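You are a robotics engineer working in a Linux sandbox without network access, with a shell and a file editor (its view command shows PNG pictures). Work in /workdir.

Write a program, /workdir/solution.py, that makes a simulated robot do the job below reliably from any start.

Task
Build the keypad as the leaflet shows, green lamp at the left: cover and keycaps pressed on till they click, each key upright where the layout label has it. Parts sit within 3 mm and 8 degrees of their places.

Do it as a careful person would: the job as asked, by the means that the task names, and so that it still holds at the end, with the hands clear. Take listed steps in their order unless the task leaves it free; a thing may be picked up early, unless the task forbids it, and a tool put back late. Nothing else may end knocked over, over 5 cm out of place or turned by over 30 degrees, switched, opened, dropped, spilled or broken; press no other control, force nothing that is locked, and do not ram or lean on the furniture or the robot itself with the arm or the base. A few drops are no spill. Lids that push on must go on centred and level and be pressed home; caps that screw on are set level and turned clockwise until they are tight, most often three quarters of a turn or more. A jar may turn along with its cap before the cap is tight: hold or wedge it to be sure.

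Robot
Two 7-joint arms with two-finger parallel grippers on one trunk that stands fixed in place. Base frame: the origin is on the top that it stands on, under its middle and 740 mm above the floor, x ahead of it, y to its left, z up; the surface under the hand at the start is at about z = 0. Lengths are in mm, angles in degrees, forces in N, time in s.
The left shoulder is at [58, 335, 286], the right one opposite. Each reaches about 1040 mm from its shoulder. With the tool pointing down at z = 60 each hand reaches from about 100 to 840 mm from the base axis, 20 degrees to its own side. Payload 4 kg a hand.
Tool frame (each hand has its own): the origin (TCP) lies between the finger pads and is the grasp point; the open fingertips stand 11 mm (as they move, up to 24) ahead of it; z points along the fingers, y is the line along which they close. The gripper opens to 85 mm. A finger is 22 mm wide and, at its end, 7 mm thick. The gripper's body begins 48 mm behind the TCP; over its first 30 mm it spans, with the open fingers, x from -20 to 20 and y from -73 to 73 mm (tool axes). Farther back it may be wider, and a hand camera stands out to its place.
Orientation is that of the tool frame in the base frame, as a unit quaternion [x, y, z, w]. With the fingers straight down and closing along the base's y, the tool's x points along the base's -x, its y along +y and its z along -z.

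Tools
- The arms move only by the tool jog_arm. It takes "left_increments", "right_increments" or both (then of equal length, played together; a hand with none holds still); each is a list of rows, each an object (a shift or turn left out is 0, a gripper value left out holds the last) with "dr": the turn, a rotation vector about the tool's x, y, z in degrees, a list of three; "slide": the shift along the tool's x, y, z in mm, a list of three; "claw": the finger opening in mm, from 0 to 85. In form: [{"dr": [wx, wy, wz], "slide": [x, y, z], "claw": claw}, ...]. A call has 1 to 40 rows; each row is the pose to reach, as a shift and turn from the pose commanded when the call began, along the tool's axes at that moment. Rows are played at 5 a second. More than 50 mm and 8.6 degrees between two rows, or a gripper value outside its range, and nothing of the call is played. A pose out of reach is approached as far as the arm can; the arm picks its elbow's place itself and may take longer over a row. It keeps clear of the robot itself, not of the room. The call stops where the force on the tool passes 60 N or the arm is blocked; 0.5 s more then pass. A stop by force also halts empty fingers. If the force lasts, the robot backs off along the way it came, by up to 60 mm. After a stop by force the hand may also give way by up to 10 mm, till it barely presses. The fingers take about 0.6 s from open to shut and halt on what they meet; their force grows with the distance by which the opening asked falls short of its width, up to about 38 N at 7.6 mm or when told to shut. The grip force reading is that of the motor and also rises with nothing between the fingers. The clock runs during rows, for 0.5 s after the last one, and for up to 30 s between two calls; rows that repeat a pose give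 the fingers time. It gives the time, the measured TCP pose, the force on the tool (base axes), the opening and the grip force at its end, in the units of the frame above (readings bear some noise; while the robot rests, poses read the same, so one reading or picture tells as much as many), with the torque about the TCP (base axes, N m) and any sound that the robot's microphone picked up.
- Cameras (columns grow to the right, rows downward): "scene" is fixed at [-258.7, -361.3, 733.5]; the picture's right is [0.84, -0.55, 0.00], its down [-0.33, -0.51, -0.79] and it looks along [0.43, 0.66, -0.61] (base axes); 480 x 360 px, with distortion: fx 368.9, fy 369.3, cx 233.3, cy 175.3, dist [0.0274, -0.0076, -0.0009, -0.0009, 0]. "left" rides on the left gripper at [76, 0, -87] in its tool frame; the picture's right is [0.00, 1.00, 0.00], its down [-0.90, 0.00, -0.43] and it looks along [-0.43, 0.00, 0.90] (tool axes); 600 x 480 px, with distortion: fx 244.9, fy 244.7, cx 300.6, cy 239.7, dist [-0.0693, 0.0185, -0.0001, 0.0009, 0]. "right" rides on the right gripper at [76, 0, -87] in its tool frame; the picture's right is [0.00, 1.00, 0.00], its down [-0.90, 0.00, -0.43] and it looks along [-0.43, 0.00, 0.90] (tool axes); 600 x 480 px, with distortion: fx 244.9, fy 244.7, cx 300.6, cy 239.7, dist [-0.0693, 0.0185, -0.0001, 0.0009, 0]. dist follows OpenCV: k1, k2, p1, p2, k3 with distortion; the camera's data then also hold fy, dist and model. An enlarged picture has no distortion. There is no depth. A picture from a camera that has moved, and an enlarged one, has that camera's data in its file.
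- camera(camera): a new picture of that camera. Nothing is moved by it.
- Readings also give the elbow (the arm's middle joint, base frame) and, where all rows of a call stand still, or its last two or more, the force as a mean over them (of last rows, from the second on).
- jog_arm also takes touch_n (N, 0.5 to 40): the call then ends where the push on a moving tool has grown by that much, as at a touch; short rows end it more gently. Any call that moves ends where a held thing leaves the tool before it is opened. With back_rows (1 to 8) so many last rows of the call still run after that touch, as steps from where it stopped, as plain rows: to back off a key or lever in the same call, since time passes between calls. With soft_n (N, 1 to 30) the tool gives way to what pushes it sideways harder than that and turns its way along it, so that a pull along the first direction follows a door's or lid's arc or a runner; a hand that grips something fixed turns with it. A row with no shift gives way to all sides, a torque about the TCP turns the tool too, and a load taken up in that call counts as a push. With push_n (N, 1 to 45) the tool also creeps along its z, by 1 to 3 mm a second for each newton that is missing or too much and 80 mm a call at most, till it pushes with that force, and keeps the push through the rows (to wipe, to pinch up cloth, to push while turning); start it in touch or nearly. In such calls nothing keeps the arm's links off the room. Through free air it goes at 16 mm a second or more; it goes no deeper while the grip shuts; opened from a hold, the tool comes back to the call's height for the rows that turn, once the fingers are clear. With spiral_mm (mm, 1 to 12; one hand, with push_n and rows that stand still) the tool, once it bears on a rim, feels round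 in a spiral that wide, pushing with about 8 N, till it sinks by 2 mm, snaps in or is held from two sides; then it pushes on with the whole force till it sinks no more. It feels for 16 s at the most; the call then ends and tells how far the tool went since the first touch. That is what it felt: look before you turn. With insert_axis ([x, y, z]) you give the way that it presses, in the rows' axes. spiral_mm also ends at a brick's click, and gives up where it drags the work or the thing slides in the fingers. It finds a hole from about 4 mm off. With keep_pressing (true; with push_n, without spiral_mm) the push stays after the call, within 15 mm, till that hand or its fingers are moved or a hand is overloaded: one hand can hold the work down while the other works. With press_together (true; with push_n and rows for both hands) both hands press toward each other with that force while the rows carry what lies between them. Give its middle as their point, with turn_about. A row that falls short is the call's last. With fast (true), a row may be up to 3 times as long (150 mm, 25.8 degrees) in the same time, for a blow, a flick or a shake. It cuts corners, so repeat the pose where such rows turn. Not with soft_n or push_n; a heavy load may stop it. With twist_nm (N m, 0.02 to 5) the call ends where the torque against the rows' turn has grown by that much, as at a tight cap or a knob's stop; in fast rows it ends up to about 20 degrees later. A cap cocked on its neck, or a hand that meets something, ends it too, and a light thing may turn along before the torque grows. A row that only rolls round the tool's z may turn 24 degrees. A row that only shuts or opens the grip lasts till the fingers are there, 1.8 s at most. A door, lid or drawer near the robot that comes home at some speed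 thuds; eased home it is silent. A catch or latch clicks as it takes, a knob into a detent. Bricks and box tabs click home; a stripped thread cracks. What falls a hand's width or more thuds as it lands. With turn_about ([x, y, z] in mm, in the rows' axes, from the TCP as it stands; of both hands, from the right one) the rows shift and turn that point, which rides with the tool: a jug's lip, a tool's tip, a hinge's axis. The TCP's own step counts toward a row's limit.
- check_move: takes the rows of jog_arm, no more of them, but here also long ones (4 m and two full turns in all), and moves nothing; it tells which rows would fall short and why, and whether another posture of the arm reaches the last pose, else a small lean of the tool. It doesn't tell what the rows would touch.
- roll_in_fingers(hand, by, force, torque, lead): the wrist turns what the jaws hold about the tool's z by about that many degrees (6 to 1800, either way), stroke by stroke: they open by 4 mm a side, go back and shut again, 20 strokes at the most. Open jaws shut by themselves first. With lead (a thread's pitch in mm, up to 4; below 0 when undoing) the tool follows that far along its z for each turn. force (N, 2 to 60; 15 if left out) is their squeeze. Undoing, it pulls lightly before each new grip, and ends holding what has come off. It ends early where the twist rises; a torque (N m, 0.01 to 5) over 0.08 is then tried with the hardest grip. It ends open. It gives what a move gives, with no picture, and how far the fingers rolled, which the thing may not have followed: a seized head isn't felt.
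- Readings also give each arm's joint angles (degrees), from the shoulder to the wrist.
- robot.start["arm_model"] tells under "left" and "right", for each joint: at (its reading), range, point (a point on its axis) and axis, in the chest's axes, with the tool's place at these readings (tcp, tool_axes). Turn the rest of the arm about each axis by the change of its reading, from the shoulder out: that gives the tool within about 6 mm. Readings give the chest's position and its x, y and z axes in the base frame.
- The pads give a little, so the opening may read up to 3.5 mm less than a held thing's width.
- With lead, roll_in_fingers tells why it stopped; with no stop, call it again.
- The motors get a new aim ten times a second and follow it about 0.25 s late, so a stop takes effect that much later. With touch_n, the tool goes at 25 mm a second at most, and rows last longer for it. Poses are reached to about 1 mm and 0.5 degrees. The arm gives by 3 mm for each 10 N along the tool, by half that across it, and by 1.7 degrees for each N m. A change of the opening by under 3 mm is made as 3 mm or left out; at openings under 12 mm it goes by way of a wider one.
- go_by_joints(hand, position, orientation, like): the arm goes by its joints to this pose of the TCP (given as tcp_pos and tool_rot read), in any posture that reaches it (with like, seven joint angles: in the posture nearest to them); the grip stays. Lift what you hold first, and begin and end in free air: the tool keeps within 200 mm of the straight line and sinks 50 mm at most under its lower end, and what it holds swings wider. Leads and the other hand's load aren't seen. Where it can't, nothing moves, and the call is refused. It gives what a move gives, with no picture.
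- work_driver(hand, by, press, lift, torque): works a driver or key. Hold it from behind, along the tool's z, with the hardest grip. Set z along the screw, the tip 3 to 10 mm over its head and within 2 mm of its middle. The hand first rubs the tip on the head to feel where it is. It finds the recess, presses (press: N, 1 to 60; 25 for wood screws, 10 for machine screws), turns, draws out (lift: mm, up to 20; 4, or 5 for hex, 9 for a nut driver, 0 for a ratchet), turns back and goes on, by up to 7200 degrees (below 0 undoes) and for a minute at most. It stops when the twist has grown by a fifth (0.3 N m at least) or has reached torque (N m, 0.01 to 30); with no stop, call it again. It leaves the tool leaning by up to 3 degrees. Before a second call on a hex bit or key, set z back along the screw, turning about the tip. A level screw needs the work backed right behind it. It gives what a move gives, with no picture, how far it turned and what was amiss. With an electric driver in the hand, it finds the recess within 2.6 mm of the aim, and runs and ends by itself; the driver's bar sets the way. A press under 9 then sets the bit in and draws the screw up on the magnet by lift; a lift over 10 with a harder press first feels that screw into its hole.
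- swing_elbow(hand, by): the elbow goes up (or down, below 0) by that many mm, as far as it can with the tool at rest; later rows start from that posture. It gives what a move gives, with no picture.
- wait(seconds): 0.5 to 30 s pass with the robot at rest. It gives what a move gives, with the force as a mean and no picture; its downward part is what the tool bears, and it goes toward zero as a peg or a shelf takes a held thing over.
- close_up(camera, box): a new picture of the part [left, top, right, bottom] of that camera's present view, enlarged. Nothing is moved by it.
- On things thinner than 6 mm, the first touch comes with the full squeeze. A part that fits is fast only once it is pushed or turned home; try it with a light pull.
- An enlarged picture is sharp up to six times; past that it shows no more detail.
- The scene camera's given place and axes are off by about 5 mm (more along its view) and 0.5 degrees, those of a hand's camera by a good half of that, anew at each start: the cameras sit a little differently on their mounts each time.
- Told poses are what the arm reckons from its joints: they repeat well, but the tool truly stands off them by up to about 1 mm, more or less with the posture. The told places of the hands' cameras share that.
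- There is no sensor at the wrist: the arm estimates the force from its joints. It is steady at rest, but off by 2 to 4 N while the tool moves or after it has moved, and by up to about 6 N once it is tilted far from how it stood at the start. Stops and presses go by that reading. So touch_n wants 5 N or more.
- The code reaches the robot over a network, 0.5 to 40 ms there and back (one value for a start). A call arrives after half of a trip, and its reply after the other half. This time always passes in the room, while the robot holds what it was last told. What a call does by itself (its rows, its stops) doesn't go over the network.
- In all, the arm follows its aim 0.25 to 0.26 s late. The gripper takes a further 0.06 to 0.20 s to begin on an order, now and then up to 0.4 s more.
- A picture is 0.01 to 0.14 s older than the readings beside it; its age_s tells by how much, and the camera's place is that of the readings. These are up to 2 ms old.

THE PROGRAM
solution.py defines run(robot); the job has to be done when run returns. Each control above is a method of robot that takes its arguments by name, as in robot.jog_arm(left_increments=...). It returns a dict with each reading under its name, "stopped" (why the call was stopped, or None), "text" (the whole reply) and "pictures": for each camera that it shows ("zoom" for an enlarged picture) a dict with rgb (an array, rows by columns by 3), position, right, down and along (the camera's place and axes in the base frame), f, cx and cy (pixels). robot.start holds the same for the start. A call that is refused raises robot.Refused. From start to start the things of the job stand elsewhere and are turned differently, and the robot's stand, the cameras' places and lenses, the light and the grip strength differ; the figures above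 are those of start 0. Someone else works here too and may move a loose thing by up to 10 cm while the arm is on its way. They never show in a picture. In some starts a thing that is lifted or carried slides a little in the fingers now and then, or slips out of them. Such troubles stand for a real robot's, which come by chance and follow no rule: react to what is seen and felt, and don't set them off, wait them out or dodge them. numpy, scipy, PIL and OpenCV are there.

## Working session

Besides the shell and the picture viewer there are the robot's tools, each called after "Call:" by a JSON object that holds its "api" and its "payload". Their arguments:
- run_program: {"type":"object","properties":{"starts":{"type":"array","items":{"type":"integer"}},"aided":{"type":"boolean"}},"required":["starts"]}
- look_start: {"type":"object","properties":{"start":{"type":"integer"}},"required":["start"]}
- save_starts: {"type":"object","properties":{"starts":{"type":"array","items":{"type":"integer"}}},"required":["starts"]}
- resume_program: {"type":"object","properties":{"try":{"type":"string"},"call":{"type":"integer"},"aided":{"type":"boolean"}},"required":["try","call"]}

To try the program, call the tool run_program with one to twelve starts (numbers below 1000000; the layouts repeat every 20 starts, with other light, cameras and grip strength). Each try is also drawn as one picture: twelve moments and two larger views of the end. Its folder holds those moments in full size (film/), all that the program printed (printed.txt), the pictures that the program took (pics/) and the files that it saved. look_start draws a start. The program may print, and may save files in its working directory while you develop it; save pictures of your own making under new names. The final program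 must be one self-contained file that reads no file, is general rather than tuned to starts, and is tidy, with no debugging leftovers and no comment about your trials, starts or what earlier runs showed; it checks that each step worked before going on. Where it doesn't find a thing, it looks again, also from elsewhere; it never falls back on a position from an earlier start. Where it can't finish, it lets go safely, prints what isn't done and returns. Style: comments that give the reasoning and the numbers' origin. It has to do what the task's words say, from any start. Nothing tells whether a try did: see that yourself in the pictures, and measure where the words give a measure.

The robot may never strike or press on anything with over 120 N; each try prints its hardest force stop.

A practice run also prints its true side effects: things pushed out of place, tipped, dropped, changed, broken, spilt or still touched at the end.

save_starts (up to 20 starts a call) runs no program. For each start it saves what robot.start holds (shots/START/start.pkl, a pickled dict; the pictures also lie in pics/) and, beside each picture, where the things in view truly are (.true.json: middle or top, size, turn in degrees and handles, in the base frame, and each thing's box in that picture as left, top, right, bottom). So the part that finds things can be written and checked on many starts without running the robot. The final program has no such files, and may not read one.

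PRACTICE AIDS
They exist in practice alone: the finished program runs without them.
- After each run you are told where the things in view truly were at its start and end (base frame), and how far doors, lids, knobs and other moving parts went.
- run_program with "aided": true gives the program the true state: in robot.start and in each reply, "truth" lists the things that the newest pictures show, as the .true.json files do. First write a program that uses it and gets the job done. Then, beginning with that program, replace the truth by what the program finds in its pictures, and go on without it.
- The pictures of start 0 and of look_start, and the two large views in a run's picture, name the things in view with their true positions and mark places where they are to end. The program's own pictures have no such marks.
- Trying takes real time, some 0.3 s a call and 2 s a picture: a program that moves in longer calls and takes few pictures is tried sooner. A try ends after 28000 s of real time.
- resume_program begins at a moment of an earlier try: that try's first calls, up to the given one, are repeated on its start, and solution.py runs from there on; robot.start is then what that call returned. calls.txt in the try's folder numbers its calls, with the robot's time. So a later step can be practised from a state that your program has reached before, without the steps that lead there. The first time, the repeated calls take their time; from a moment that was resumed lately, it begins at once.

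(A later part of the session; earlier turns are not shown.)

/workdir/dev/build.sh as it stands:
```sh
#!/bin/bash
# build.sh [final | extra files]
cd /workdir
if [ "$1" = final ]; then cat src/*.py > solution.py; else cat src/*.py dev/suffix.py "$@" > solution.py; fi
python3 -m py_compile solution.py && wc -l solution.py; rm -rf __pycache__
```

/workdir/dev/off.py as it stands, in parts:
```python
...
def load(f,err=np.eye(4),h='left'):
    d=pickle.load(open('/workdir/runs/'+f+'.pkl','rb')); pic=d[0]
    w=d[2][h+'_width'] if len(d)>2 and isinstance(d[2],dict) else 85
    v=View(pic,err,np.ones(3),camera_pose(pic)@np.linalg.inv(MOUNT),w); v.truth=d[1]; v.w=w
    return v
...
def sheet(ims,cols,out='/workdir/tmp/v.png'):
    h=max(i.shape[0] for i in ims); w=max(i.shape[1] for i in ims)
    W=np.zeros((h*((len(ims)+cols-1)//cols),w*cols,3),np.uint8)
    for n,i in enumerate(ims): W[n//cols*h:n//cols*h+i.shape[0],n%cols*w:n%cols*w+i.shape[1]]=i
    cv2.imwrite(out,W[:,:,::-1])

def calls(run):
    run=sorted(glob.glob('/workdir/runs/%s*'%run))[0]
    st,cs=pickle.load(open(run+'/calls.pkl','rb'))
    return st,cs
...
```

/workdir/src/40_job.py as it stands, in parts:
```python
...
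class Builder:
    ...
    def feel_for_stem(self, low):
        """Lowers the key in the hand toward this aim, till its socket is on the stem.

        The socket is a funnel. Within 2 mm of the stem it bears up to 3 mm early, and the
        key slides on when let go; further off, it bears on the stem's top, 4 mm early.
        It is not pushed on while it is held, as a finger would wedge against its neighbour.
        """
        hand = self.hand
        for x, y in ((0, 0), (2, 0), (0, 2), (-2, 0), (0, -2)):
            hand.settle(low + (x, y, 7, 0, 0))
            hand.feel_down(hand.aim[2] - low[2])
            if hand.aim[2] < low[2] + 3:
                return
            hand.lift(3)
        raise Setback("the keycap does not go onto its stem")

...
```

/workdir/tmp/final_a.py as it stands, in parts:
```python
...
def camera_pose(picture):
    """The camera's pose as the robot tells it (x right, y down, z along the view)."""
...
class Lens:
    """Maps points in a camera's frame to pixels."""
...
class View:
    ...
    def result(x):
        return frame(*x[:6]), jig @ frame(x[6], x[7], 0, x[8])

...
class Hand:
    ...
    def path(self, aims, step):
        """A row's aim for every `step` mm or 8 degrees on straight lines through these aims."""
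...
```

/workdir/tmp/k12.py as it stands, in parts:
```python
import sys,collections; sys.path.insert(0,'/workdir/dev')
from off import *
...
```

Call:
{"api": "run_program", "payload": {"starts": [100,101,102,103,104,105,106,107,108,109,110,111], "aided": false}}

```text
start 100: the program ran to its end; ended at 693 s after 456 calls; force stops 0; side effects: none; picture: runs/077_start100/film.png
truly, at the start (base frame, mm): keypad back plate middle [38.0, 636.0, 7.0], turned 105.0 degrees; keypad circuit sheet middle [382.0, 630.0, 28.0], turned -91.0 degrees; rubber dome sheet middle [300.0, 634.0, 31.0], turned -89.0 degrees; keypad cover middle [384.0, 339.0, 8.0], turned -89.0 degrees; keycap middle [263.0, -65.0, 12.0], turned -99.0 degrees; keycap middle [216.0, -59.0, 12.0], turned -93.0 degrees; keycap middle [314.0, -71.0, 12.0], turned -96.0 degrees; keycap middle [229.0, 44.0, 12.0], turned -101.0 degrees; keycap middle [361.0, -80.0, 12.0], turned -96.0 degrees; keycap middle [326.0, 26.0, 12.0], turned -93.0 degrees; keycap middle [319.0, -23.0, 12.0], turned -95.0 degrees; keycap middle [222.0, -6.0, 12.0], turned -99.0 degrees; keycap middle [285.0, 86.0, 12.0], turned -94.0 degrees; keycap middle [383.0, 71.0, 12.0], turned -95.0 degrees; keycap middle [272.0, -15.0, 12.0], turned -102.0 degrees; keycap middle [237.0, 92.0, 12.0], turned -98.0 degrees
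truly, at the end (base frame, mm): keypad back plate middle [276.0, 332.0, 19.0], turned -90.0 degrees; keypad cover middle [276.0, 338.0, 28.0], turned -90.0 degrees; keycap middle [289.0, 433.0, 38.0], turned -91.0 degrees; keycap middle [289.0, 406.0, 38.0], turned -88.0 degrees; keycap middle [289.0, 379.0, 38.0], turned -90.0 degrees; keycap middle [289.0, 352.0, 38.0], turned -91.0 degrees; keycap middle [289.0, 325.0, 38.0], turned -90.0 degrees; keycap middle [289.0, 298.0, 38.0], turned -90.0 degrees; keycap middle [289.0, 271.0, 38.0], turned -90.0 degrees; keycap middle [289.0, 244.0, 38.0], turned -91.0 degrees; keycap middle [262.0, 432.0, 38.0], turned -92.0 degrees; keycap middle [262.0, 405.0, 38.0], turned -91.0 degrees; keycap middle [262.0, 378.0, 38.0], turned -94.0 degrees; keycap middle [262.0, 351.0, 38.0], turned -90.0 degrees; keycap middle [262.0, 324.0, 38.0], turned -91.0 degrees; keycap middle [262.0, 297.0, 38.0], turned -90.0 degrees
key 2 of the far row: the keycap is not seen where it was; trying again
The keypad is built.

start 101: the program ran to its end; ended at 666 s after 441 calls; force stops 0; side effects: none; picture: runs/077_start101/film.png
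truly, at the start (base frame, mm): keypad back plate middle [131.0, 572.0, 7.0], turned -147.0 degrees; keypad circuit sheet middle [432.0, 530.0, 28.0], turned -91.0 degrees; rubber dome sheet middle [350.0, 534.0, 31.0], turned -89.0 degrees; keypad cover middle [422.0, 268.0, 8.0], turned -93.0 degrees; keycap middle [300.0, -139.0, 12.0], turned -85.0 degrees; keycap middle [253.0, -145.0, 12.0], turned -80.0 degrees; keycap middle [350.0, -133.0, 12.0], turned -82.0 degrees; keycap middle [241.0, -42.0, 12.0], turned -88.0 degrees; keycap middle [398.0, -130.0, 12.0], turned -82.0 degrees; keycap middle [339.0, -36.0, 12.0], turned -79.0 degrees; keycap middle [344.0, -86.0, 12.0], turned -81.0 degrees; keycap middle [246.0, -92.0, 12.0], turned -85.0 degrees; keycap middle [285.0, 12.0, 12.0], turned -80.0 degrees; keycap middle [384.0, 21.0, 12.0], turned -82.0 degrees; keycap middle [297.0, -89.0, 12.0], turned -88.0 degrees; keycap middle [237.0, 6.0, 12.0], turned -84.0 degrees
truly, at the end (base frame, mm): keypad back plate middle [325.0, 232.0, 19.0], turned -90.0 degrees; keypad cover middle [325.0, 238.0, 28.0], turned -90.0 degrees; keycap middle [338.0, 332.0, 38.0], turned -90.0 degrees; keycap middle [339.0, 305.0, 38.0], turned -89.0 degrees; keycap middle [339.0, 278.0, 38.0], turned -87.0 degrees; keycap middle [339.0, 251.0, 38.0], turned -90.0 degrees; keycap middle [339.0, 224.0, 38.0], turned -90.0 degrees; keycap middle [339.0, 197.0, 38.0], turned -90.0 degrees; keycap middle [339.0, 170.0, 38.0], turned -90.0 degrees; keycap middle [339.0, 143.0, 38.0], turned -90.0 degrees; keycap middle [311.0, 332.0, 38.0], turned -86.0 degrees; keycap middle [312.0, 305.0, 38.0], turned -90.0 degrees; keycap middle [312.0, 278.0, 38.0], turned -90.0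 degrees; keycap middle [312.0, 251.0, 38.0], turned -89.0 degrees; keycap middle [312.0, 224.0, 38.0], turned -90.0 degrees; keycap middle [312.0, 197.0, 38.0], turned -90.0 degrees
The keypad is built.

start 102: the program ran to its end; ended at 714 s after 458 calls; force stops 0; side effects: none; picture: runs/077_start102/film.png
truly, at the start (base frame, mm): keypad back plate middle [223.0, 568.0, 7.0], turned 58.0 degrees; keypad circuit sheet middle [432.0, 480.0, 28.0], turned -91.0 degrees; rubber dome sheet middle [350.0, 484.0, 31.0], turned -89.0 degrees; keypad cover middle [431.0, 154.0, 8.0], turned -97.0 degrees; keycap middle [187.0, -186.0, 12.0], turned -97.0 degrees; keycap middle [140.0, -182.0, 12.0], turned -91.0 degrees; keycap middle [150.0, -79.0, 12.0], turned -99.0 degrees; keycap middle [247.0, -93.0, 12.0], turned -91.0 degrees; keycap middle [241.0, -142.0, 12.0], turned -93.0 degrees; keycap middle [144.0, -128.0, 12.0], turned -97.0 degrees; keycap middle [204.0, -35.0, 12.0], turned -92.0 degrees; keycap middle [302.0, -46.0, 12.0], turned -93.0 degrees; keycap middle [195.0, -136.0, 12.0], turned -100.0 degrees; keycap middle [156.0, -30.0, 12.0], turned -96.0 degrees; keycap middle [297.0, -97.0, 12.0], turned -103.0 degrees; keycap middle [197.0, -88.0, 12.0], turned -91.0 degrees
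truly, at the end (base frame, mm): keypad back plate middle [325.0, 182.0, 19.0], turned -90.0 degrees; keypad cover middle [325.0, 188.0, 28.0], turned -90.0 degrees; keycap middle [339.0, 282.0, 38.0], turned -94.0 degrees; keycap middle [339.0, 255.0, 38.0], turned -90.0 degrees; keycap middle [339.0, 228.0, 38.0], turned -91.0 degrees; keycap middle [339.0, 201.0, 38.0], turned -91.0 degrees; keycap middle [339.0, 174.0, 38.0], turned -89.0 degrees; keycap middle [339.0, 147.0, 38.0], turned -90.0 degrees; keycap middle [339.0, 120.0, 38.0], turned -90.0 degrees; keycap middle [338.0, 93.0, 38.0], turned -91.0 degrees; keycap middle [312.0, 282.0, 38.0], turned -89.0 degrees; keycap middle [312.0, 255.0, 38.0], turned -90.0 degrees; keycap middle [312.0, 228.0, 38.0], turned -90.0 degrees; keycap middle [312.0, 201.0, 38.0], turned -90.0 degrees; keycap middle [312.0, 174.0, 38.0], turned -89.0 degrees; keycap middle [312.0, 147.0, 38.0], turned -90.0 degrees
key 7 of the near row: the keycap is not seen where it was; trying again
The keypad is built.

start 103: the program ran to its end; ended at 719 s after 482 calls; force stops 0; side effects: none; picture: runs/077_start103/film.png
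truly, at the start (base frame, mm): keypad back plate middle [173.0, 596.0, 7.0], turned -65.0 degrees; keypad circuit sheet middle [437.0, 583.0, 28.0], turned -94.0 degrees; rubber dome sheet middle [350.0, 584.0, 31.0], turned -89.0 degrees; keypad cover middle [438.0, 273.0, 8.0], turned -93.0 degrees; keycap middle [285.0, -82.0, 12.0], turned -83.0 degrees; keycap middle [238.0, -90.0, 12.0], turned -77.0 degrees; keycap middle [335.0, -74.0, 12.0], turned -80.0 degrees; keycap middle [222.0, 12.0, 12.0], turned -85.0 degrees; keycap middle [383.0, -69.0, 12.0], turned -79.0 degrees; keycap middle [321.0, 23.0, 12.0], turned -76.0 degrees; keycap middle [327.0, -27.0, 12.0], turned -79.0 degrees; keycap middle [229.0, -37.0, 12.0], turned -83.0 degrees; keycap middle [264.0, 68.0, 12.0], turned -78.0 degrees; keycap middle [362.0, 82.0, 12.0], turned -79.0 degrees; keycap middle [280.0, -32.0, 12.0], turned -86.0 degrees; keycap middle [216.0, 61.0, 12.0], turned -82.0 degrees
truly, at the end (base frame, mm): keypad back plate middle [325.0, 282.0, 19.0], turned -90.0 degrees; keypad cover middle [325.0, 288.0, 28.0], turned -90.0 degrees; keycap middle [339.0, 382.0, 38.0], turned -91.0 degrees; keycap middle [339.0, 355.0, 38.0], turned -89.0 degrees; keycap middle [339.0, 328.0, 38.0], turned -90.0 degrees; keycap middle [339.0, 301.0, 38.0], turned -89.0 degrees; keycap middle [339.0, 274.0, 38.0], turned -92.0 degrees; keycap middle [339.0, 247.0, 38.0], turned -93.0 degrees; keycap middle [339.0, 220.0, 38.0], turned -90.0 degrees; keycap middle [339.0, 193.0, 38.0], turned -89.0 degrees; keycap middle [312.0, 382.0, 38.0], turned -92.0 degrees; keycap middle [312.0, 355.0, 38.0], turned -90.0 degrees; keycap middle [312.0, 328.0, 38.0], turned -90.0 degrees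; keycap middle [312.0, 301.0, 38.0], turned -90.0 degrees; keycap middle [312.0, 274.0, 38.0], turned -90.0 degrees; keycap middle [312.0, 247.0, 38.0], turned -89.0 degrees
laying the dome sheet: stopped in row 5 (left hand): the held thing left the tool; the commanded pose is now the measured one; trying again
laying the dome sheet: the dome sheet is not in the fingers; trying again
The keypad is built.

start 104: the program ran to its end; ended at 705 s after 459 calls; force stops 0; side effects: none; picture: runs/077_start104/film.png
truly, at the start (base frame, mm): keypad back plate middle [138.0, 585.0, 7.0], turned 153.0 degrees; keypad circuit sheet middle [442.0, 585.0, 28.0], turned -93.0 degrees; rubber dome sheet middle [350.0, 584.0, 31.0], turned -89.0 degrees; keypad cover middle [439.0, 361.0, 8.0], turned -83.0 degrees; keycap middle [200.0, -113.0, 12.0], turned -98.0 degrees; keycap middle [153.0, -108.0, 12.0], turned -93.0 degrees; keycap middle [250.0, -119.0, 12.0], turned -95.0 degrees; keycap middle [165.0, -5.0, 12.0], turned -101.0 degrees; keycap middle [298.0, -127.0, 12.0], turned -95.0 degrees; keycap middle [262.0, -21.0, 12.0], turned -92.0 degrees; keycap middle [255.0, -71.0, 12.0], turned -95.0 degrees; keycap middle [158.0, -54.0, 12.0], turned -98.0 degrees; keycap middle [220.0, 37.0, 12.0], turned -93.0 degrees; keycap middle [318.0, 24.0, 12.0], turned -95.0 degrees; keycap middle [209.0, -63.0, 12.0], turned -101.0 degrees; keycap middle [172.0, 43.0, 12.0], turned -97.0 degrees
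truly, at the end (base frame, mm): keypad back plate middle [325.0, 282.0, 19.0], turned -90.0 degrees; keypad cover middle [325.0, 288.0, 28.0], turned -90.0 degrees; keycap middle [339.0, 382.0, 38.0], turned -92.0 degrees; keycap middle [339.0, 355.0, 38.0], turned -92.0 degrees; keycap middle [339.0, 328.0, 38.0], turned -90.0 degrees; keycap middle [339.0, 301.0, 38.0], turned -91.0 degrees; keycap middle [339.0, 274.0, 38.0], turned -88.0 degrees; keycap middle [339.0, 247.0, 38.0], turned -90.0 degrees; keycap middle [339.0, 220.0, 38.0], turned -91.0 degrees; keycap middle [339.0, 193.0, 38.0], turned -91.0 degrees; keycap middle [312.0, 382.0, 38.0], turned -90.0 degrees; keycap middle [312.0, 355.0, 38.0], turned -91.0 degrees; keycap middle [312.0, 328.0, 38.0], turned -90.0 degrees; keycap middle [312.0, 301.0, 38.0], turned -90.0 degrees; keycap middle [312.0, 274.0, 38.0], turned -92.0 degrees; keycap middle [312.0, 247.0, 38.0], turned -88.0 degrees
The keypad is built.

start 105: the program ran to its end; ended at 841 s after 555 calls; force stops 0; side effects: none; picture: runs/077_start105/film.png
truly, at the start (base frame, mm): keypad back plate middle [139.0, 93.0, 7.0], turned -86.0 degrees; keypad circuit sheet middle [430.0, 280.0, 28.0], turned -89.0 degrees; rubber dome sheet middle [350.0, 285.0, 31.0], turned -89.0 degrees; keypad cover middle [429.0, -9.0, 8.0], turned -92.0 degrees; keycap middle [217.0, -379.0, 12.0], turned -102.0 degrees; keycap middle [170.0, -371.0, 12.0], turned -97.0 degrees; keycap middle [267.0, -388.0, 12.0], turned -99.0 degrees; keycap middle [190.0, -269.0, 12.0], turned -105.0 degrees; keycap middle [314.0, -400.0, 12.0], turned -99.0 degrees; keycap middle [286.0, -292.0, 12.0], turned -96.0 degrees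; keycap middle [275.0, -341.0, 12.0], turned -99.0 degrees; keycap middle [180.0, -318.0, 12.0], turned -102.0 degrees; keycap middle [248.0, -230.0, 12.0], turned -97.0 degrees; keycap middle [345.0, -251.0, 12.0], turned -99.0 degrees; keycap middle [230.0, -330.0, 12.0], turned -105.0 degrees; keycap middle [201.0, -221.0, 12.0], turned -101.0 degrees
truly, at the end (base frame, mm): keypad back plate middle [324.0, -18.0, 19.0], turned -90.0 degrees; keypad cover middle [324.0, -12.0, 28.0], turned -90.0 degrees; keycap middle [338.0, 83.0, 38.0], turned -90.0 degrees; keycap middle [338.0, 56.0, 38.0], turned -91.0 degrees; keycap middle [338.0, 29.0, 38.0], turned -90.0 degrees; keycap middle [338.0, 2.0, 38.0], turned -91.0 degrees; keycap middle [338.0, -25.0, 38.0], turned -90.0 degrees; keycap middle [338.0, -52.0, 38.0], turned -89.0 degrees; keycap middle [338.0, -79.0, 38.0], turned -90.0 degrees; keycap middle [338.0, -106.0, 38.0], turned -94.0 degrees; keycap middle [311.0, 83.0, 38.0], turned -90.0 degrees; keycap middle [311.0, 56.0, 38.0], turned -90.0 degrees; keycap middle [311.0, 29.0, 38.0], turned -90.0 degrees; keycap middle [311.0, 2.0, 38.0], turned -90.0 degrees; keycap middle [311.0, -25.0, 38.0], turned -89.0 degrees; keycap middle [311.0, -52.0, 38.0], turned -90.0 degrees
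laying and pressing the cover: the cover is no longer where it was; trying again
The keypad is built.

start 106: the program ran to its end; ended at 682 s after 454 calls; force stops 0; side effects: none; picture: runs/077_start106/film.png
truly, at the start (base frame, mm): keypad back plate middle [148.0, 652.0, 7.0], turned 175.0 degrees; keypad circuit sheet middle [432.0, 680.0, 28.0], turned -91.0 degrees; rubber dome sheet middle [350.0, 684.0, 31.0], turned -89.0 degrees; keypad cover middle [425.0, 340.0, 8.0], turned -93.0 degrees; keycap middle [202.0, -15.0, 12.0], turned -89.0 degrees; keycap middle [155.0, -18.0, 12.0], turned -83.0 degrees; keycap middle [253.0, -13.0, 12.0], turned -86.0 degrees; keycap middle [150.0, 86.0, 12.0], turned -91.0 degrees; keycap middle [301.0, -13.0, 12.0], turned -86.0 degrees; keycap middle [249.0, 85.0, 12.0], turned -83.0 degrees; keycap middle [250.0, 35.0, 12.0], turned -85.0 degrees; keycap middle [152.0, 36.0, 12.0], turned -89.0 degrees; keycap middle [198.0, 137.0, 12.0], turned -84.0 degrees; keycap middle [297.0, 139.0, 12.0], turned -85.0 degrees; keycap middle [203.0, 36.0, 12.0], turned -92.0 degrees; keycap middle [150.0, 135.0, 12.0], turned -88.0 degrees
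truly, at the end (base frame, mm): keypad back plate middle [326.0, 382.0, 19.0], turned -90.0 degrees; keypad cover middle [326.0, 388.0, 28.0], turned -90.0 degrees; keycap middle [340.0, 482.0, 38.0], turned -91.0 degrees; keycap middle [340.0, 455.0, 38.0], turned -90.0 degrees; keycap middle [339.0, 428.0, 38.0], turned -91.0 degrees; keycap middle [339.0, 401.0, 38.0], turned -90.0 degrees; keycap middle [339.0, 374.0, 38.0], turned -90.0 degrees; keycap middle [339.0, 347.0, 38.0], turned -87.0 degrees; keycap middle [339.0, 320.0, 38.0], turned -92.0 degrees; keycap middle [339.0, 293.0, 38.0], turned -90.0 degrees; keycap middle [313.0, 483.0, 38.0], turned -91.0 degrees; keycap middle [313.0, 456.0, 38.0], turned -90.0 degrees; keycap middle [312.0, 429.0, 38.0], turned -91.0 degrees; keycap middle [312.0, 402.0, 38.0], turned -91.0 degrees; keycap middle [312.0, 375.0, 38.0], turned -91.0 degrees; keycap middle [312.0, 348.0, 38.0], turned -91.0 degrees
The keypad is built.

start 107: the program ran to its end; ended at 772 s after 515 calls; force stops 0; side effects: none; picture: runs/077_start107/film.png
truly, at the start (base frame, mm): keypad back plate middle [56.0, 166.0, 7.0], turned -164.0 degrees; keypad circuit sheet middle [382.0, 230.0, 28.0], turned -91.0 degrees; rubber dome sheet middle [300.0, 234.0, 31.0], turned -89.0 degrees; keypad cover middle [391.0, -66.0, 8.0], turned -90.0 degrees; keycap middle [221.0, -420.0, 12.0], turned -90.0 degrees; keycap middle [174.0, -422.0, 12.0], turned -84.0 degrees; keycap middle [272.0, -418.0, 12.0], turned -87.0 degrees; keycap middle [171.0, -318.0, 12.0], turned -92.0 degrees; keycap middle [321.0, -420.0, 12.0], turned -87.0 degrees; keycap middle [270.0, -320.0, 12.0], turned -84.0 degrees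; keycap middle [270.0, -370.0, 12.0], turned -86.0 degrees; keycap middle [172.0, -368.0, 12.0], turned -90.0 degrees; keycap middle [220.0, -268.0, 12.0], turned -85.0 degrees; keycap middle [319.0, -267.0, 12.0], turned -86.0 degrees; keycap middle [223.0, -369.0, 12.0], turned -93.0 degrees; keycap middle [172.0, -270.0, 12.0], turned -89.0 degrees
truly, at the end (base frame, mm): keypad back plate middle [275.0, -68.0, 19.0], turned -90.0 degrees; keypad circuit sheet middle [274.0, -62.0, 20.0], turned -90.0 degrees; rubber dome sheet middle [275.0, -62.0, 24.0], turned -90.0 degrees; keypad cover middle [275.0, -62.0, 28.0], turned -90.0 degrees; keycap middle [288.0, 33.0, 38.0], turned -91.0 degrees; keycap middle [288.0, 6.0, 38.0], turned -90.0 degrees; keycap middle [288.0, -21.0, 38.0], turned -90.0 degrees; keycap middle [288.0, -48.0, 38.0], turned -92.0 degrees; keycap middle [288.0, -75.0, 38.0], turned -90.0 degrees; keycap middle [288.0, -102.0, 38.0], turned -90.0 degrees; keycap middle [289.0, -129.0, 38.0], turned -89.0 degrees; keycap middle [289.0, -156.0, 38.0], turned -92.0 degrees; keycap middle [261.0, 32.0, 38.0], turned -90.0 degrees; keycap middle [261.0, 5.0, 38.0], turned -89.0 degrees; keycap middle [261.0, -22.0, 38.0], turned -90.0 degrees; keycap middle [261.0, -49.0, 38.0], turned -92.0 degrees
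key 8 of the far row: the keycap does not go onto its stem; trying again
The keypad is built.

start 108: the program ran to its end; ended at 714 s after 475 calls; force stops 0; side effects: none; picture: runs/077_start108/film.png
truly, at the start (base frame, mm): keypad back plate middle [11.0, 683.0, 7.0], turned 68.0 degrees; keypad circuit sheet middle [382.0, 830.0, 28.0], turned -91.0 degrees; rubber dome sheet middle [300.0, 834.0, 31.0], turned -89.0 degrees; keypad cover middle [386.0, 538.0, 8.0], turned -86.0 degrees; keycap middle [238.0, 144.0, 12.0], turned -99.0 degrees; keycap middle [191.0, 150.0, 12.0], turned -93.0 degrees; keycap middle [289.0, 138.0, 12.0], turned -96.0 degrees; keycap middle [204.0, 253.0, 12.0], turned -101.0 degrees; keycap middle [336.0, 130.0, 12.0], turned -96.0 degrees; keycap middle [302.0, 236.0, 12.0], turned -93.0 degrees; keycap middle [294.0, 186.0, 12.0], turned -95.0 degrees; keycap middle [197.0, 203.0, 12.0], turned -99.0 degrees; keycap middle [260.0, 295.0, 12.0], turned -94.0 degrees; keycap middle [358.0, 280.0, 12.0], turned -95.0 degrees; keycap middle [248.0, 194.0, 12.0], turned -102.0 degrees; keycap middle [212.0, 301.0, 12.0], turned -98.0 degrees
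truly, at the end (base frame, mm): keypad back plate middle [276.0, 532.0, 19.0], turned -90.0 degrees; keypad cover middle [276.0, 538.0, 28.0], turned -90.0 degrees; keycap middle [289.0, 633.0, 38.0], turned -88.0 degrees; keycap middle [289.0, 606.0, 38.0], turned -91.0 degrees; keycap middle [289.0, 579.0, 38.0], turned -89.0 degrees; keycap middle [289.0, 552.0, 38.0], turned -89.0 degrees; keycap middle [289.0, 525.0, 38.0], turned -90.0 degrees; keycap middle [289.0, 498.0, 38.0], turned -89.0 degrees; keycap middle [289.0, 471.0, 38.0], turned -90.0 degrees; keycap middle [290.0, 444.0, 38.0], turned -90.0 degrees; keycap middle [262.0, 632.0, 38.0], turned -87.0 degrees; keycap middle [262.0, 605.0, 38.0], turned -89.0 degrees; keycap middle [262.0, 578.0, 38.0], turned -91.0 degrees; keycap middle [262.0, 551.0, 38.0], turned -92.0 degrees; keycap middle [262.0, 524.0, 38.0], turned -90.0 degrees; keycap middle [262.0, 497.0, 38.0], turned -91.0 degrees
The keypad is built.

start 109: the program ran to its end; ended at 693 s after 465 calls; force stops 0; side effects: none; picture: runs/077_start109/film.png
truly, at the start (base frame, mm): keypad back plate middle [39.0, 657.0, 7.0], turned 96.0 degrees; keypad circuit sheet middle [379.0, 835.0, 28.0], turned -90.0 degrees; rubber dome sheet middle [300.0, 835.0, 31.0], turned -89.0 degrees; keypad cover middle [387.0, 543.0, 8.0], turned -81.0 degrees; keycap middle [247.0, 180.0, 12.0], turned -93.0 degrees; keycap middle [200.0, 180.0, 12.0], turned -88.0 degrees; keycap middle [298.0, 179.0, 12.0], turned -90.0 degrees; keycap middle [203.0, 284.0, 12.0], turned -96.0 degrees; keycap middle [347.0, 175.0, 12.0], turned -90.0 degrees; keycap middle [301.0, 277.0, 12.0], turned -87.0 degrees; keycap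 middle [298.0, 227.0, 12.0], turned -89.0 degrees; keycap middle [201.0, 234.0, 12.0], turned -93.0 degrees; keycap middle [254.0, 331.0, 12.0], turned -88.0 degrees; keycap middle [353.0, 327.0, 12.0], turned -90.0 degrees; keycap middle [252.0, 230.0, 12.0], turned -96.0 degrees; keycap middle [206.0, 333.0, 12.0], turned -92.0 degrees
truly, at the end (base frame, mm): keypad back plate middle [275.0, 532.0, 19.0], turned -90.0 degrees; keypad cover middle [275.0, 538.0, 28.0], turned -90.0 degrees; keycap middle [289.0, 632.0, 38.0], turned -90.0 degrees; keycap middle [289.0, 605.0, 38.0], turned -89.0 degrees; keycap middle [289.0, 578.0, 38.0], turned -91.0 degrees; keycap middle [289.0, 551.0, 38.0], turned -90.0 degrees; keycap middle [289.0, 524.0, 38.0], turned -90.0 degrees; keycap middle [289.0, 497.0, 38.0], turned -92.0 degrees; keycap middle [289.0, 470.0, 38.0], turned -90.0 degrees; keycap middle [289.0, 443.0, 38.0], turned -90.0 degrees; keycap middle [262.0, 632.0, 38.0], turned -91.0 degrees; keycap middle [262.0, 605.0, 38.0], turned -89.0 degrees; keycap middle [262.0, 578.0, 38.0], turned -90.0 degrees; keycap middle [262.0, 551.0, 38.0], turned -90.0 degrees; keycap middle [262.0, 524.0, 38.0], turned -89.0 degrees; keycap middle [262.0, 497.0, 38.0], turned -92.0 degrees
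The keypad is built.

start 110: the program ran to its end; ended at 687 s after 440 calls; force stops 0; side effects: none; picture: runs/077_start110/film.png
truly, at the start (base frame, mm): keypad back plate middle [92.0, 601.0, 7.0], turned 72.0 degrees; keypad circuit sheet middle [432.0, 631.0, 28.0], turned -89.0 degrees; rubber dome sheet middle [350.0, 635.0, 31.0], turned -89.0 degrees; keypad cover middle [426.0, 338.0, 8.0], turned -90.0 degrees; keycap middle [194.0, -21.0, 12.0], turned -105.0 degrees; keycap middle [148.0, -10.0, 12.0], turned -99.0 degrees; keycap middle [244.0, -32.0, 12.0], turned -102.0 degrees; keycap middle [172.0, 91.0, 12.0], turned -107.0 degrees; keycap middle [290.0, -46.0, 12.0], turned -102.0 degrees; keycap middle [267.0, 63.0, 12.0], turned -99.0 degrees; keycap middle [254.0, 15.0, 12.0], turned -101.0 degrees; keycap middle [160.0, 42.0, 12.0], turned -105.0 degrees; keycap middle [232.0, 127.0, 12.0], turned -100.0 degrees; keycap middle [328.0, 102.0, 12.0], turned -101.0 degrees; keycap middle [209.0, 28.0, 12.0], turned -108.0 degrees; keycap middle [185.0, 138.0, 12.0], turned -104.0 degrees
truly, at the end (base frame, mm): keypad back plate middle [325.0, 332.0, 19.0], turned -90.0 degrees; keypad cover middle [325.0, 338.0, 28.0], turned -90.0 degrees; keycap middle [339.0, 432.0, 38.0], turned -89.0 degrees; keycap middle [338.0, 405.0, 38.0], turned -90.0 degrees; keycap middle [338.0, 378.0, 38.0], turned -89.0 degrees; keycap middle [338.0, 351.0, 38.0], turned -88.0 degrees; keycap middle [338.0, 324.0, 38.0], turned -89.0 degrees; keycap middle [338.0, 297.0, 38.0], turned -90.0 degrees; keycap middle [338.0, 270.0, 38.0], turned -90.0 degrees; keycap middle [338.0, 243.0, 38.0], turned -91.0 degrees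; keycap middle [312.0, 433.0, 38.0], turned -91.0 degrees; keycap middle [311.0, 406.0, 38.0], turned -92.0 degrees; keycap middle [311.0, 379.0, 38.0], turned -90.0 degrees; keycap middle [311.0, 352.0, 38.0], turned -91.0 degrees; keycap middle [311.0, 325.0, 38.0], turned -90.0 degrees; keycap middle [311.0, 298.0, 38.0], turned -90.0 degrees
The keypad is built.

start 111: the program ran to its end; ended at 688 s after 448 calls; force stops 0; side effects: none; picture: runs/077_start111/film.png
truly, at the start (base frame, mm): keypad back plate middle [143.0, 724.0, 7.0], turned -89.0 degrees; keypad circuit sheet middle [432.0, 630.0, 28.0], turned -91.0 degrees; rubber dome sheet middle [350.0, 634.0, 31.0], turned -89.0 degrees; keypad cover middle [442.0, 340.0, 8.0], turned -96.0 degrees; keycap middle [303.0, -54.0, 12.0], turned -71.0 degrees; keycap middle [259.0, -71.0, 12.0], turned -66.0 degrees; keycap middle [351.0, -36.0, 12.0], turned -68.0 degrees; keycap middle [223.0, 26.0, 12.0], turned -74.0 degrees; keycap middle [397.0, -21.0, 12.0], turned -68.0 degrees; keycap middle [317.0, 56.0, 12.0], turned -65.0 degrees; keycap middle [333.0, 9.0, 12.0], turned -67.0 degrees; keycap middle [239.0, -21.0, 12.0], turned -71.0 degrees; keycap middle [252.0, 89.0, 12.0], turned -66.0 degrees; keycap middle [346.0, 122.0, 12.0], turned -68.0 degrees; keycap middle [288.0, -5.0, 12.0], turned -74.0 degrees; keycap middle [207.0, 73.0, 12.0], turned -70.0 degrees
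truly, at the end (base frame, mm): keypad back plate middle [326.0, 332.0, 19.0], turned -90.0 degrees; keypad cover middle [326.0, 338.0, 28.0], turned -90.0 degrees; keycap middle [339.0, 432.0, 38.0], turned -90.0 degrees; keycap middle [339.0, 405.0, 38.0], turned -90.0 degrees; keycap middle [339.0, 378.0, 38.0], turned -86.0 degrees; keycap middle [339.0, 351.0, 38.0], turned -90.0 degrees; keycap middle [339.0, 324.0, 38.0], turned -90.0 degrees; keycap middle [339.0, 297.0, 38.0], turned -90.0 degrees; keycap middle [339.0, 270.0, 38.0], turned -89.0 degrees; keycap middle [339.0, 243.0, 38.0], turned -90.0 degrees; keycap middle [312.0, 432.0, 38.0], turned -89.0 degrees; keycap middle [312.0, 405.0, 38.0], turned -90.0 degrees; keycap middle [312.0, 378.0, 38.0], turned -90.0 degrees; keycap middle [312.0, 351.0, 38.0], turned -90.0 degrees; keycap middle [312.0, 324.0, 38.0], turned -89.0 degrees; keycap middle [312.0, 297.0, 38.0], turned -91.0 degrees
The keypad is built.
```

```bash
cd /workdir && ls runs/077_start100 runs/077_start100/film; ls runs/077_start100/pics | tail -4; cat > tmp/ends.py <<'E'
import sys,glob,json; sys.path.insert(0,'/workdir/dev')
from off import *
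ims=[]
for d in sorted(sum([glob.glob('/workdir/runs/%s*'%a) for a in sys.argv[1:]],[])):
    f=sorted(glob.glob(d+'/pics/*.png'))[-1]; j=json.load(open(f[:-4]+'.json'))
    im=cv2.imread(f)[:,:,::-1].copy()
    j['rgb']=im; P=camera_pose(j); L=Lens(j)
    # where the optical axis region of keypad is: redraw from above round the cover (truth at end)
    import re
    t=open(d+'/result.txt').read() if glob.glob(d+'/result.txt') else None
    ims.append((d.split('_')[-1],im,P,L))
pickle.dump([(n,im,P) for n,im,P,L in ims],open('/workdir/tmp/ends.pkl','wb'))
out=[]
for n,im,P,L in ims:
    cv2.putText(im,n,(5,20),0,0.7,(255,0,255),2); out.append(im)
sheet(out,3)
E
python3 tmp/ends.py 077; tail -3 runs/077_start100/calls.txt; cat runs/077_start100/printed.txt
```

```text
runs/077_start100:
calls.txt
film
film.png
pics
printed.txt
solution.py

runs/077_start100/film:
00_0s.png
01_25s.png
02_62s.png
03_86s.png
04_130s.png
05_163s.png
06_232s.png
07_289s.png
08_402s.png
09_496s.png
10_647s.png
11_693s.png
496_zoom.json
496_zoom.png
503_zoom.json
503_zoom.png
454 687.8 s jog_arm
455 690.2 s jog_arm
456 692.5 s jog_arm
key 2 of the far row: the keycap is not seen where it was; trying again
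The keypad is built.
```

View /workdir/tmp/v.png

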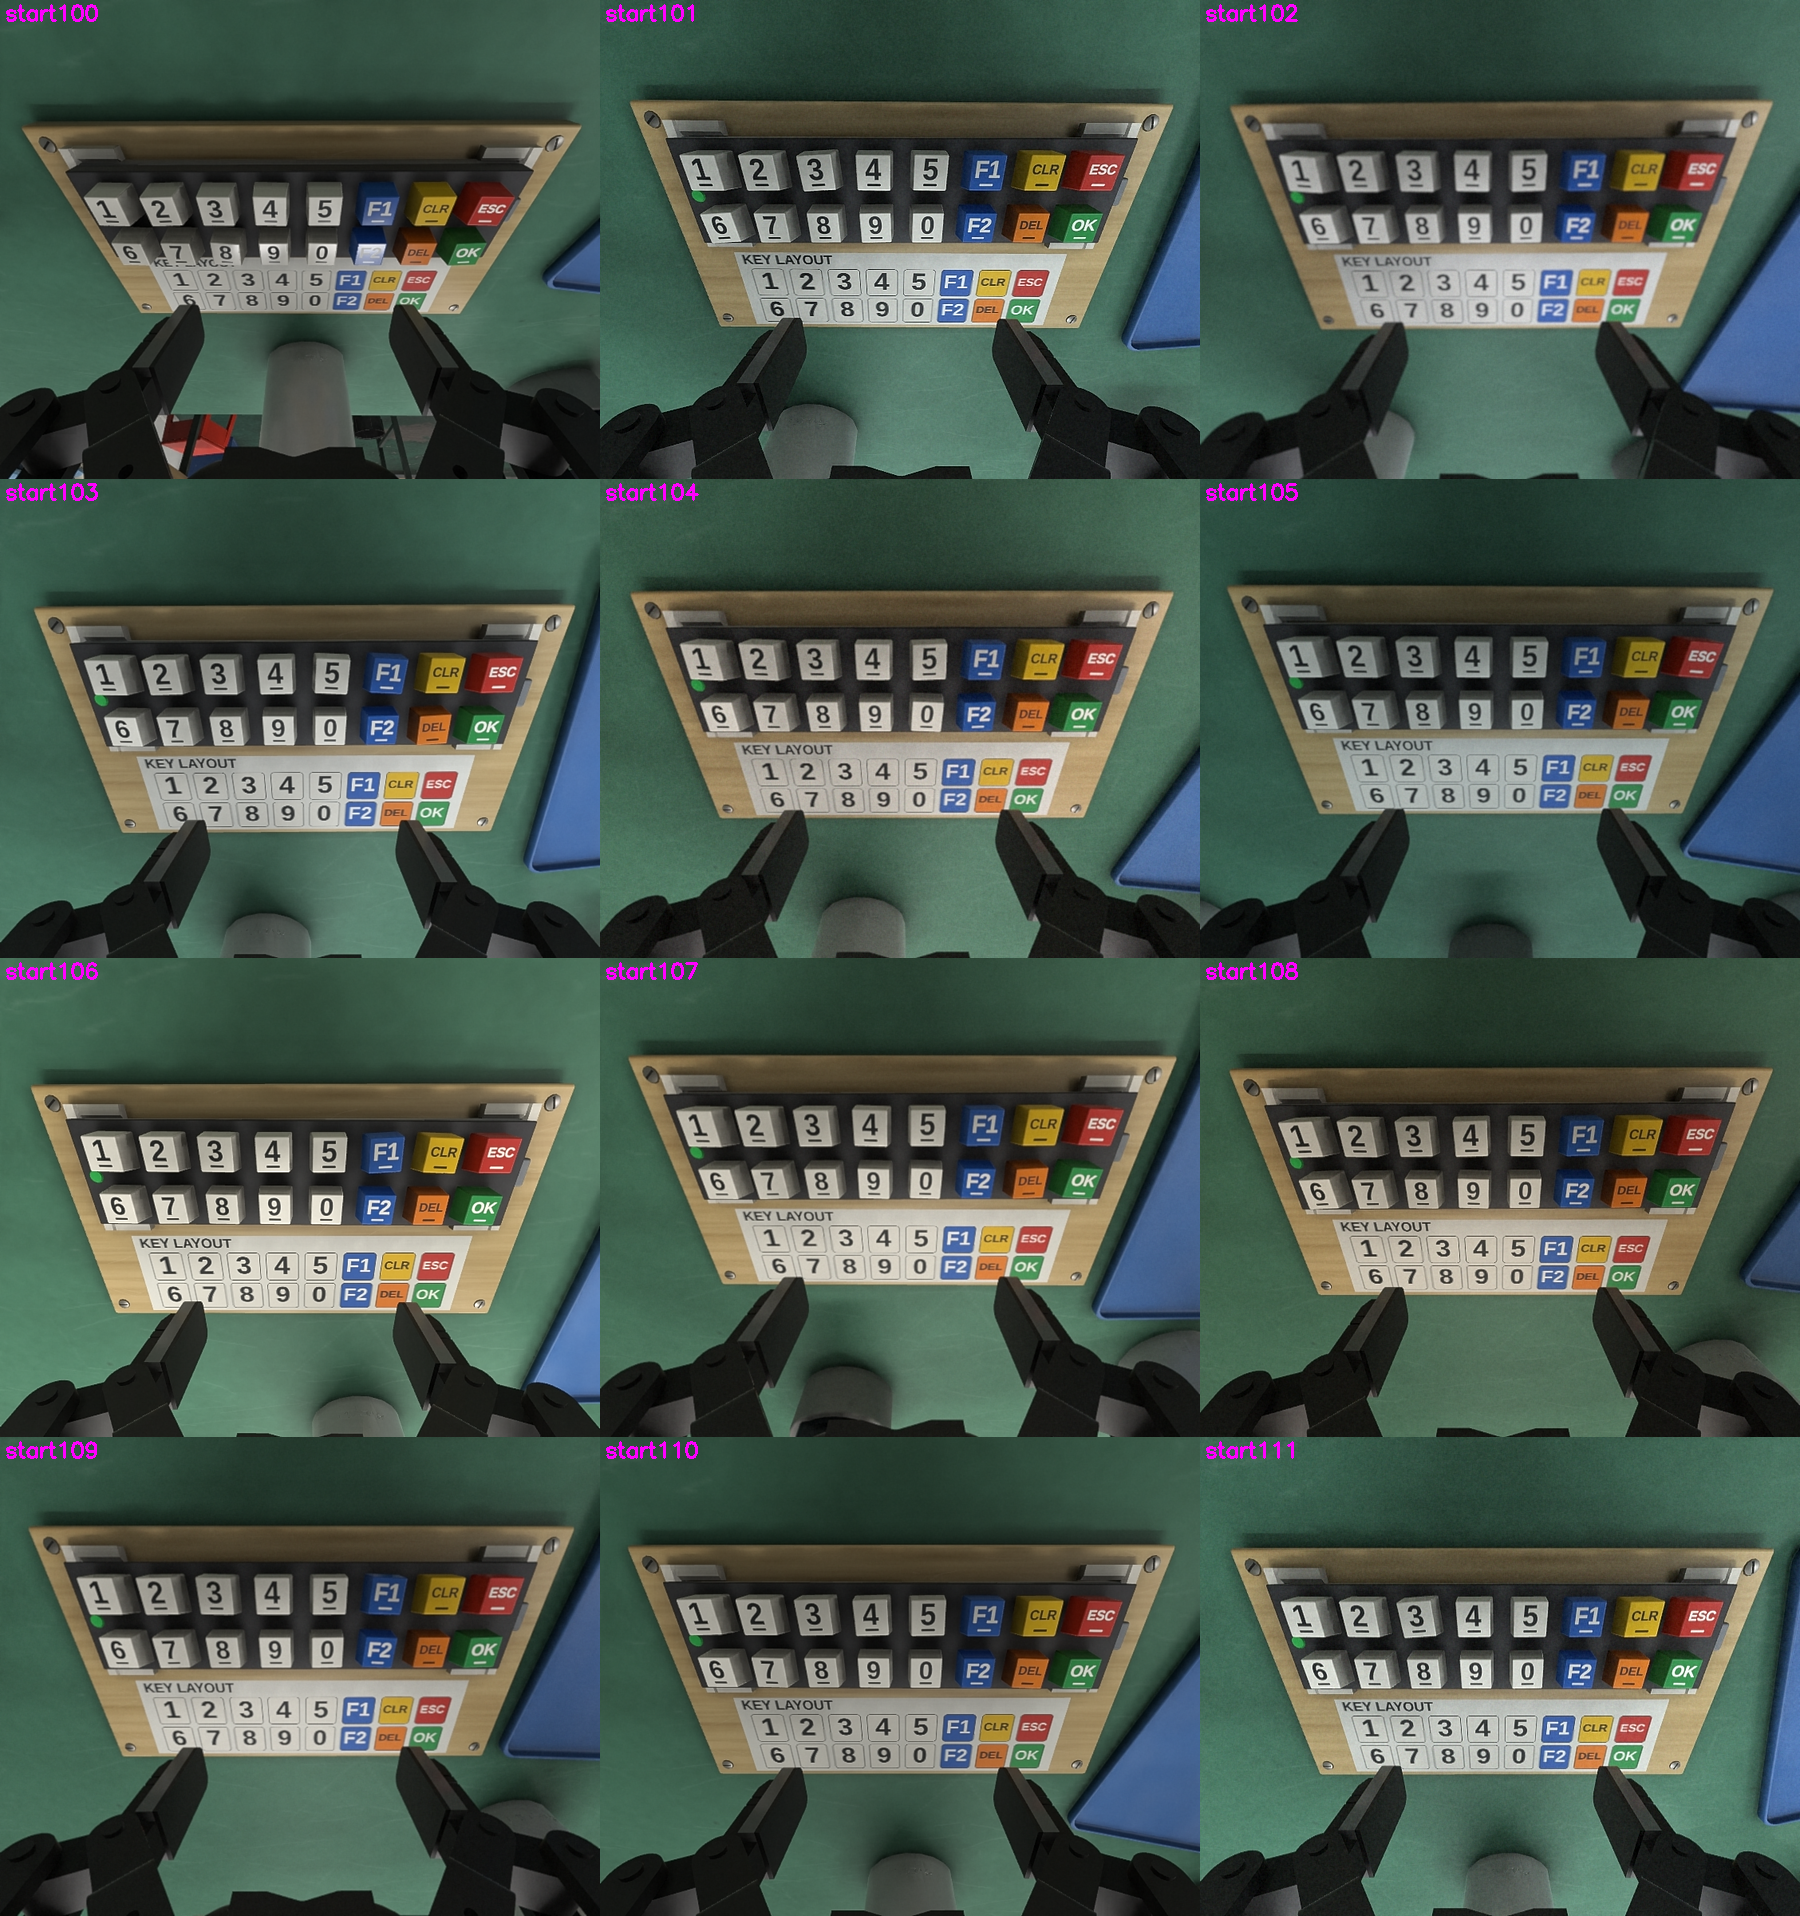

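View /workdir/runs/077_start103/film.png

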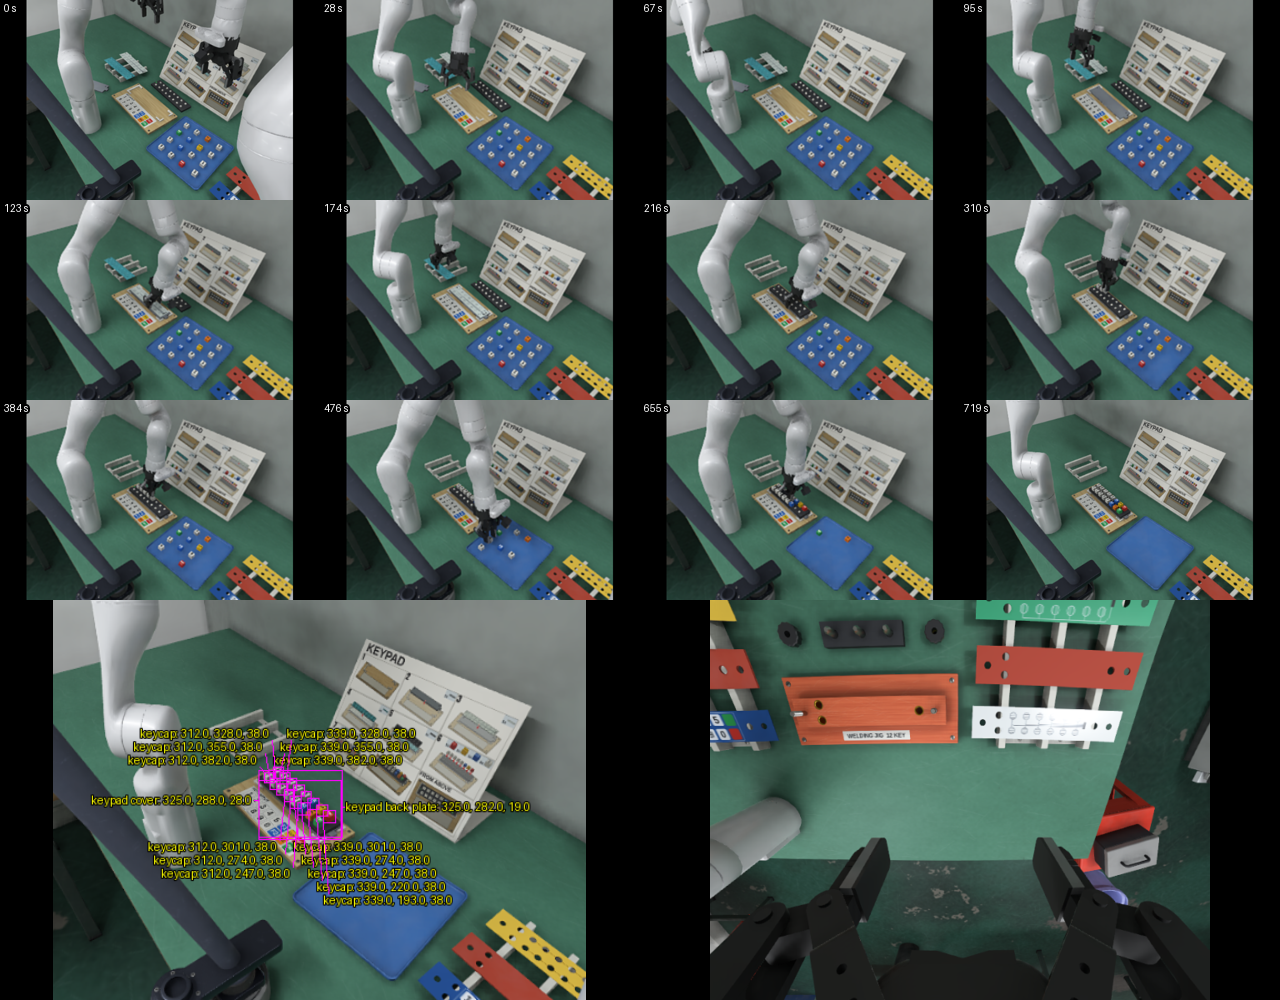

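```bash
cd /workdir && python3 - <<'E'
p='src/40_job.py'; s=open(p).read()
old="        for x, y in ((0, 0), (2, 0), (0, 2), (-2, 0), (0, -2)):\n"
new="        for x, y in sorted(itertools.product((0, 2, -2), repeat=2), key=np.linalg.norm):\n"
assert old in s
open(p,'w').write(s.replace(old,new))
E
dev/build.sh
```

```text
1742 solution.py
```

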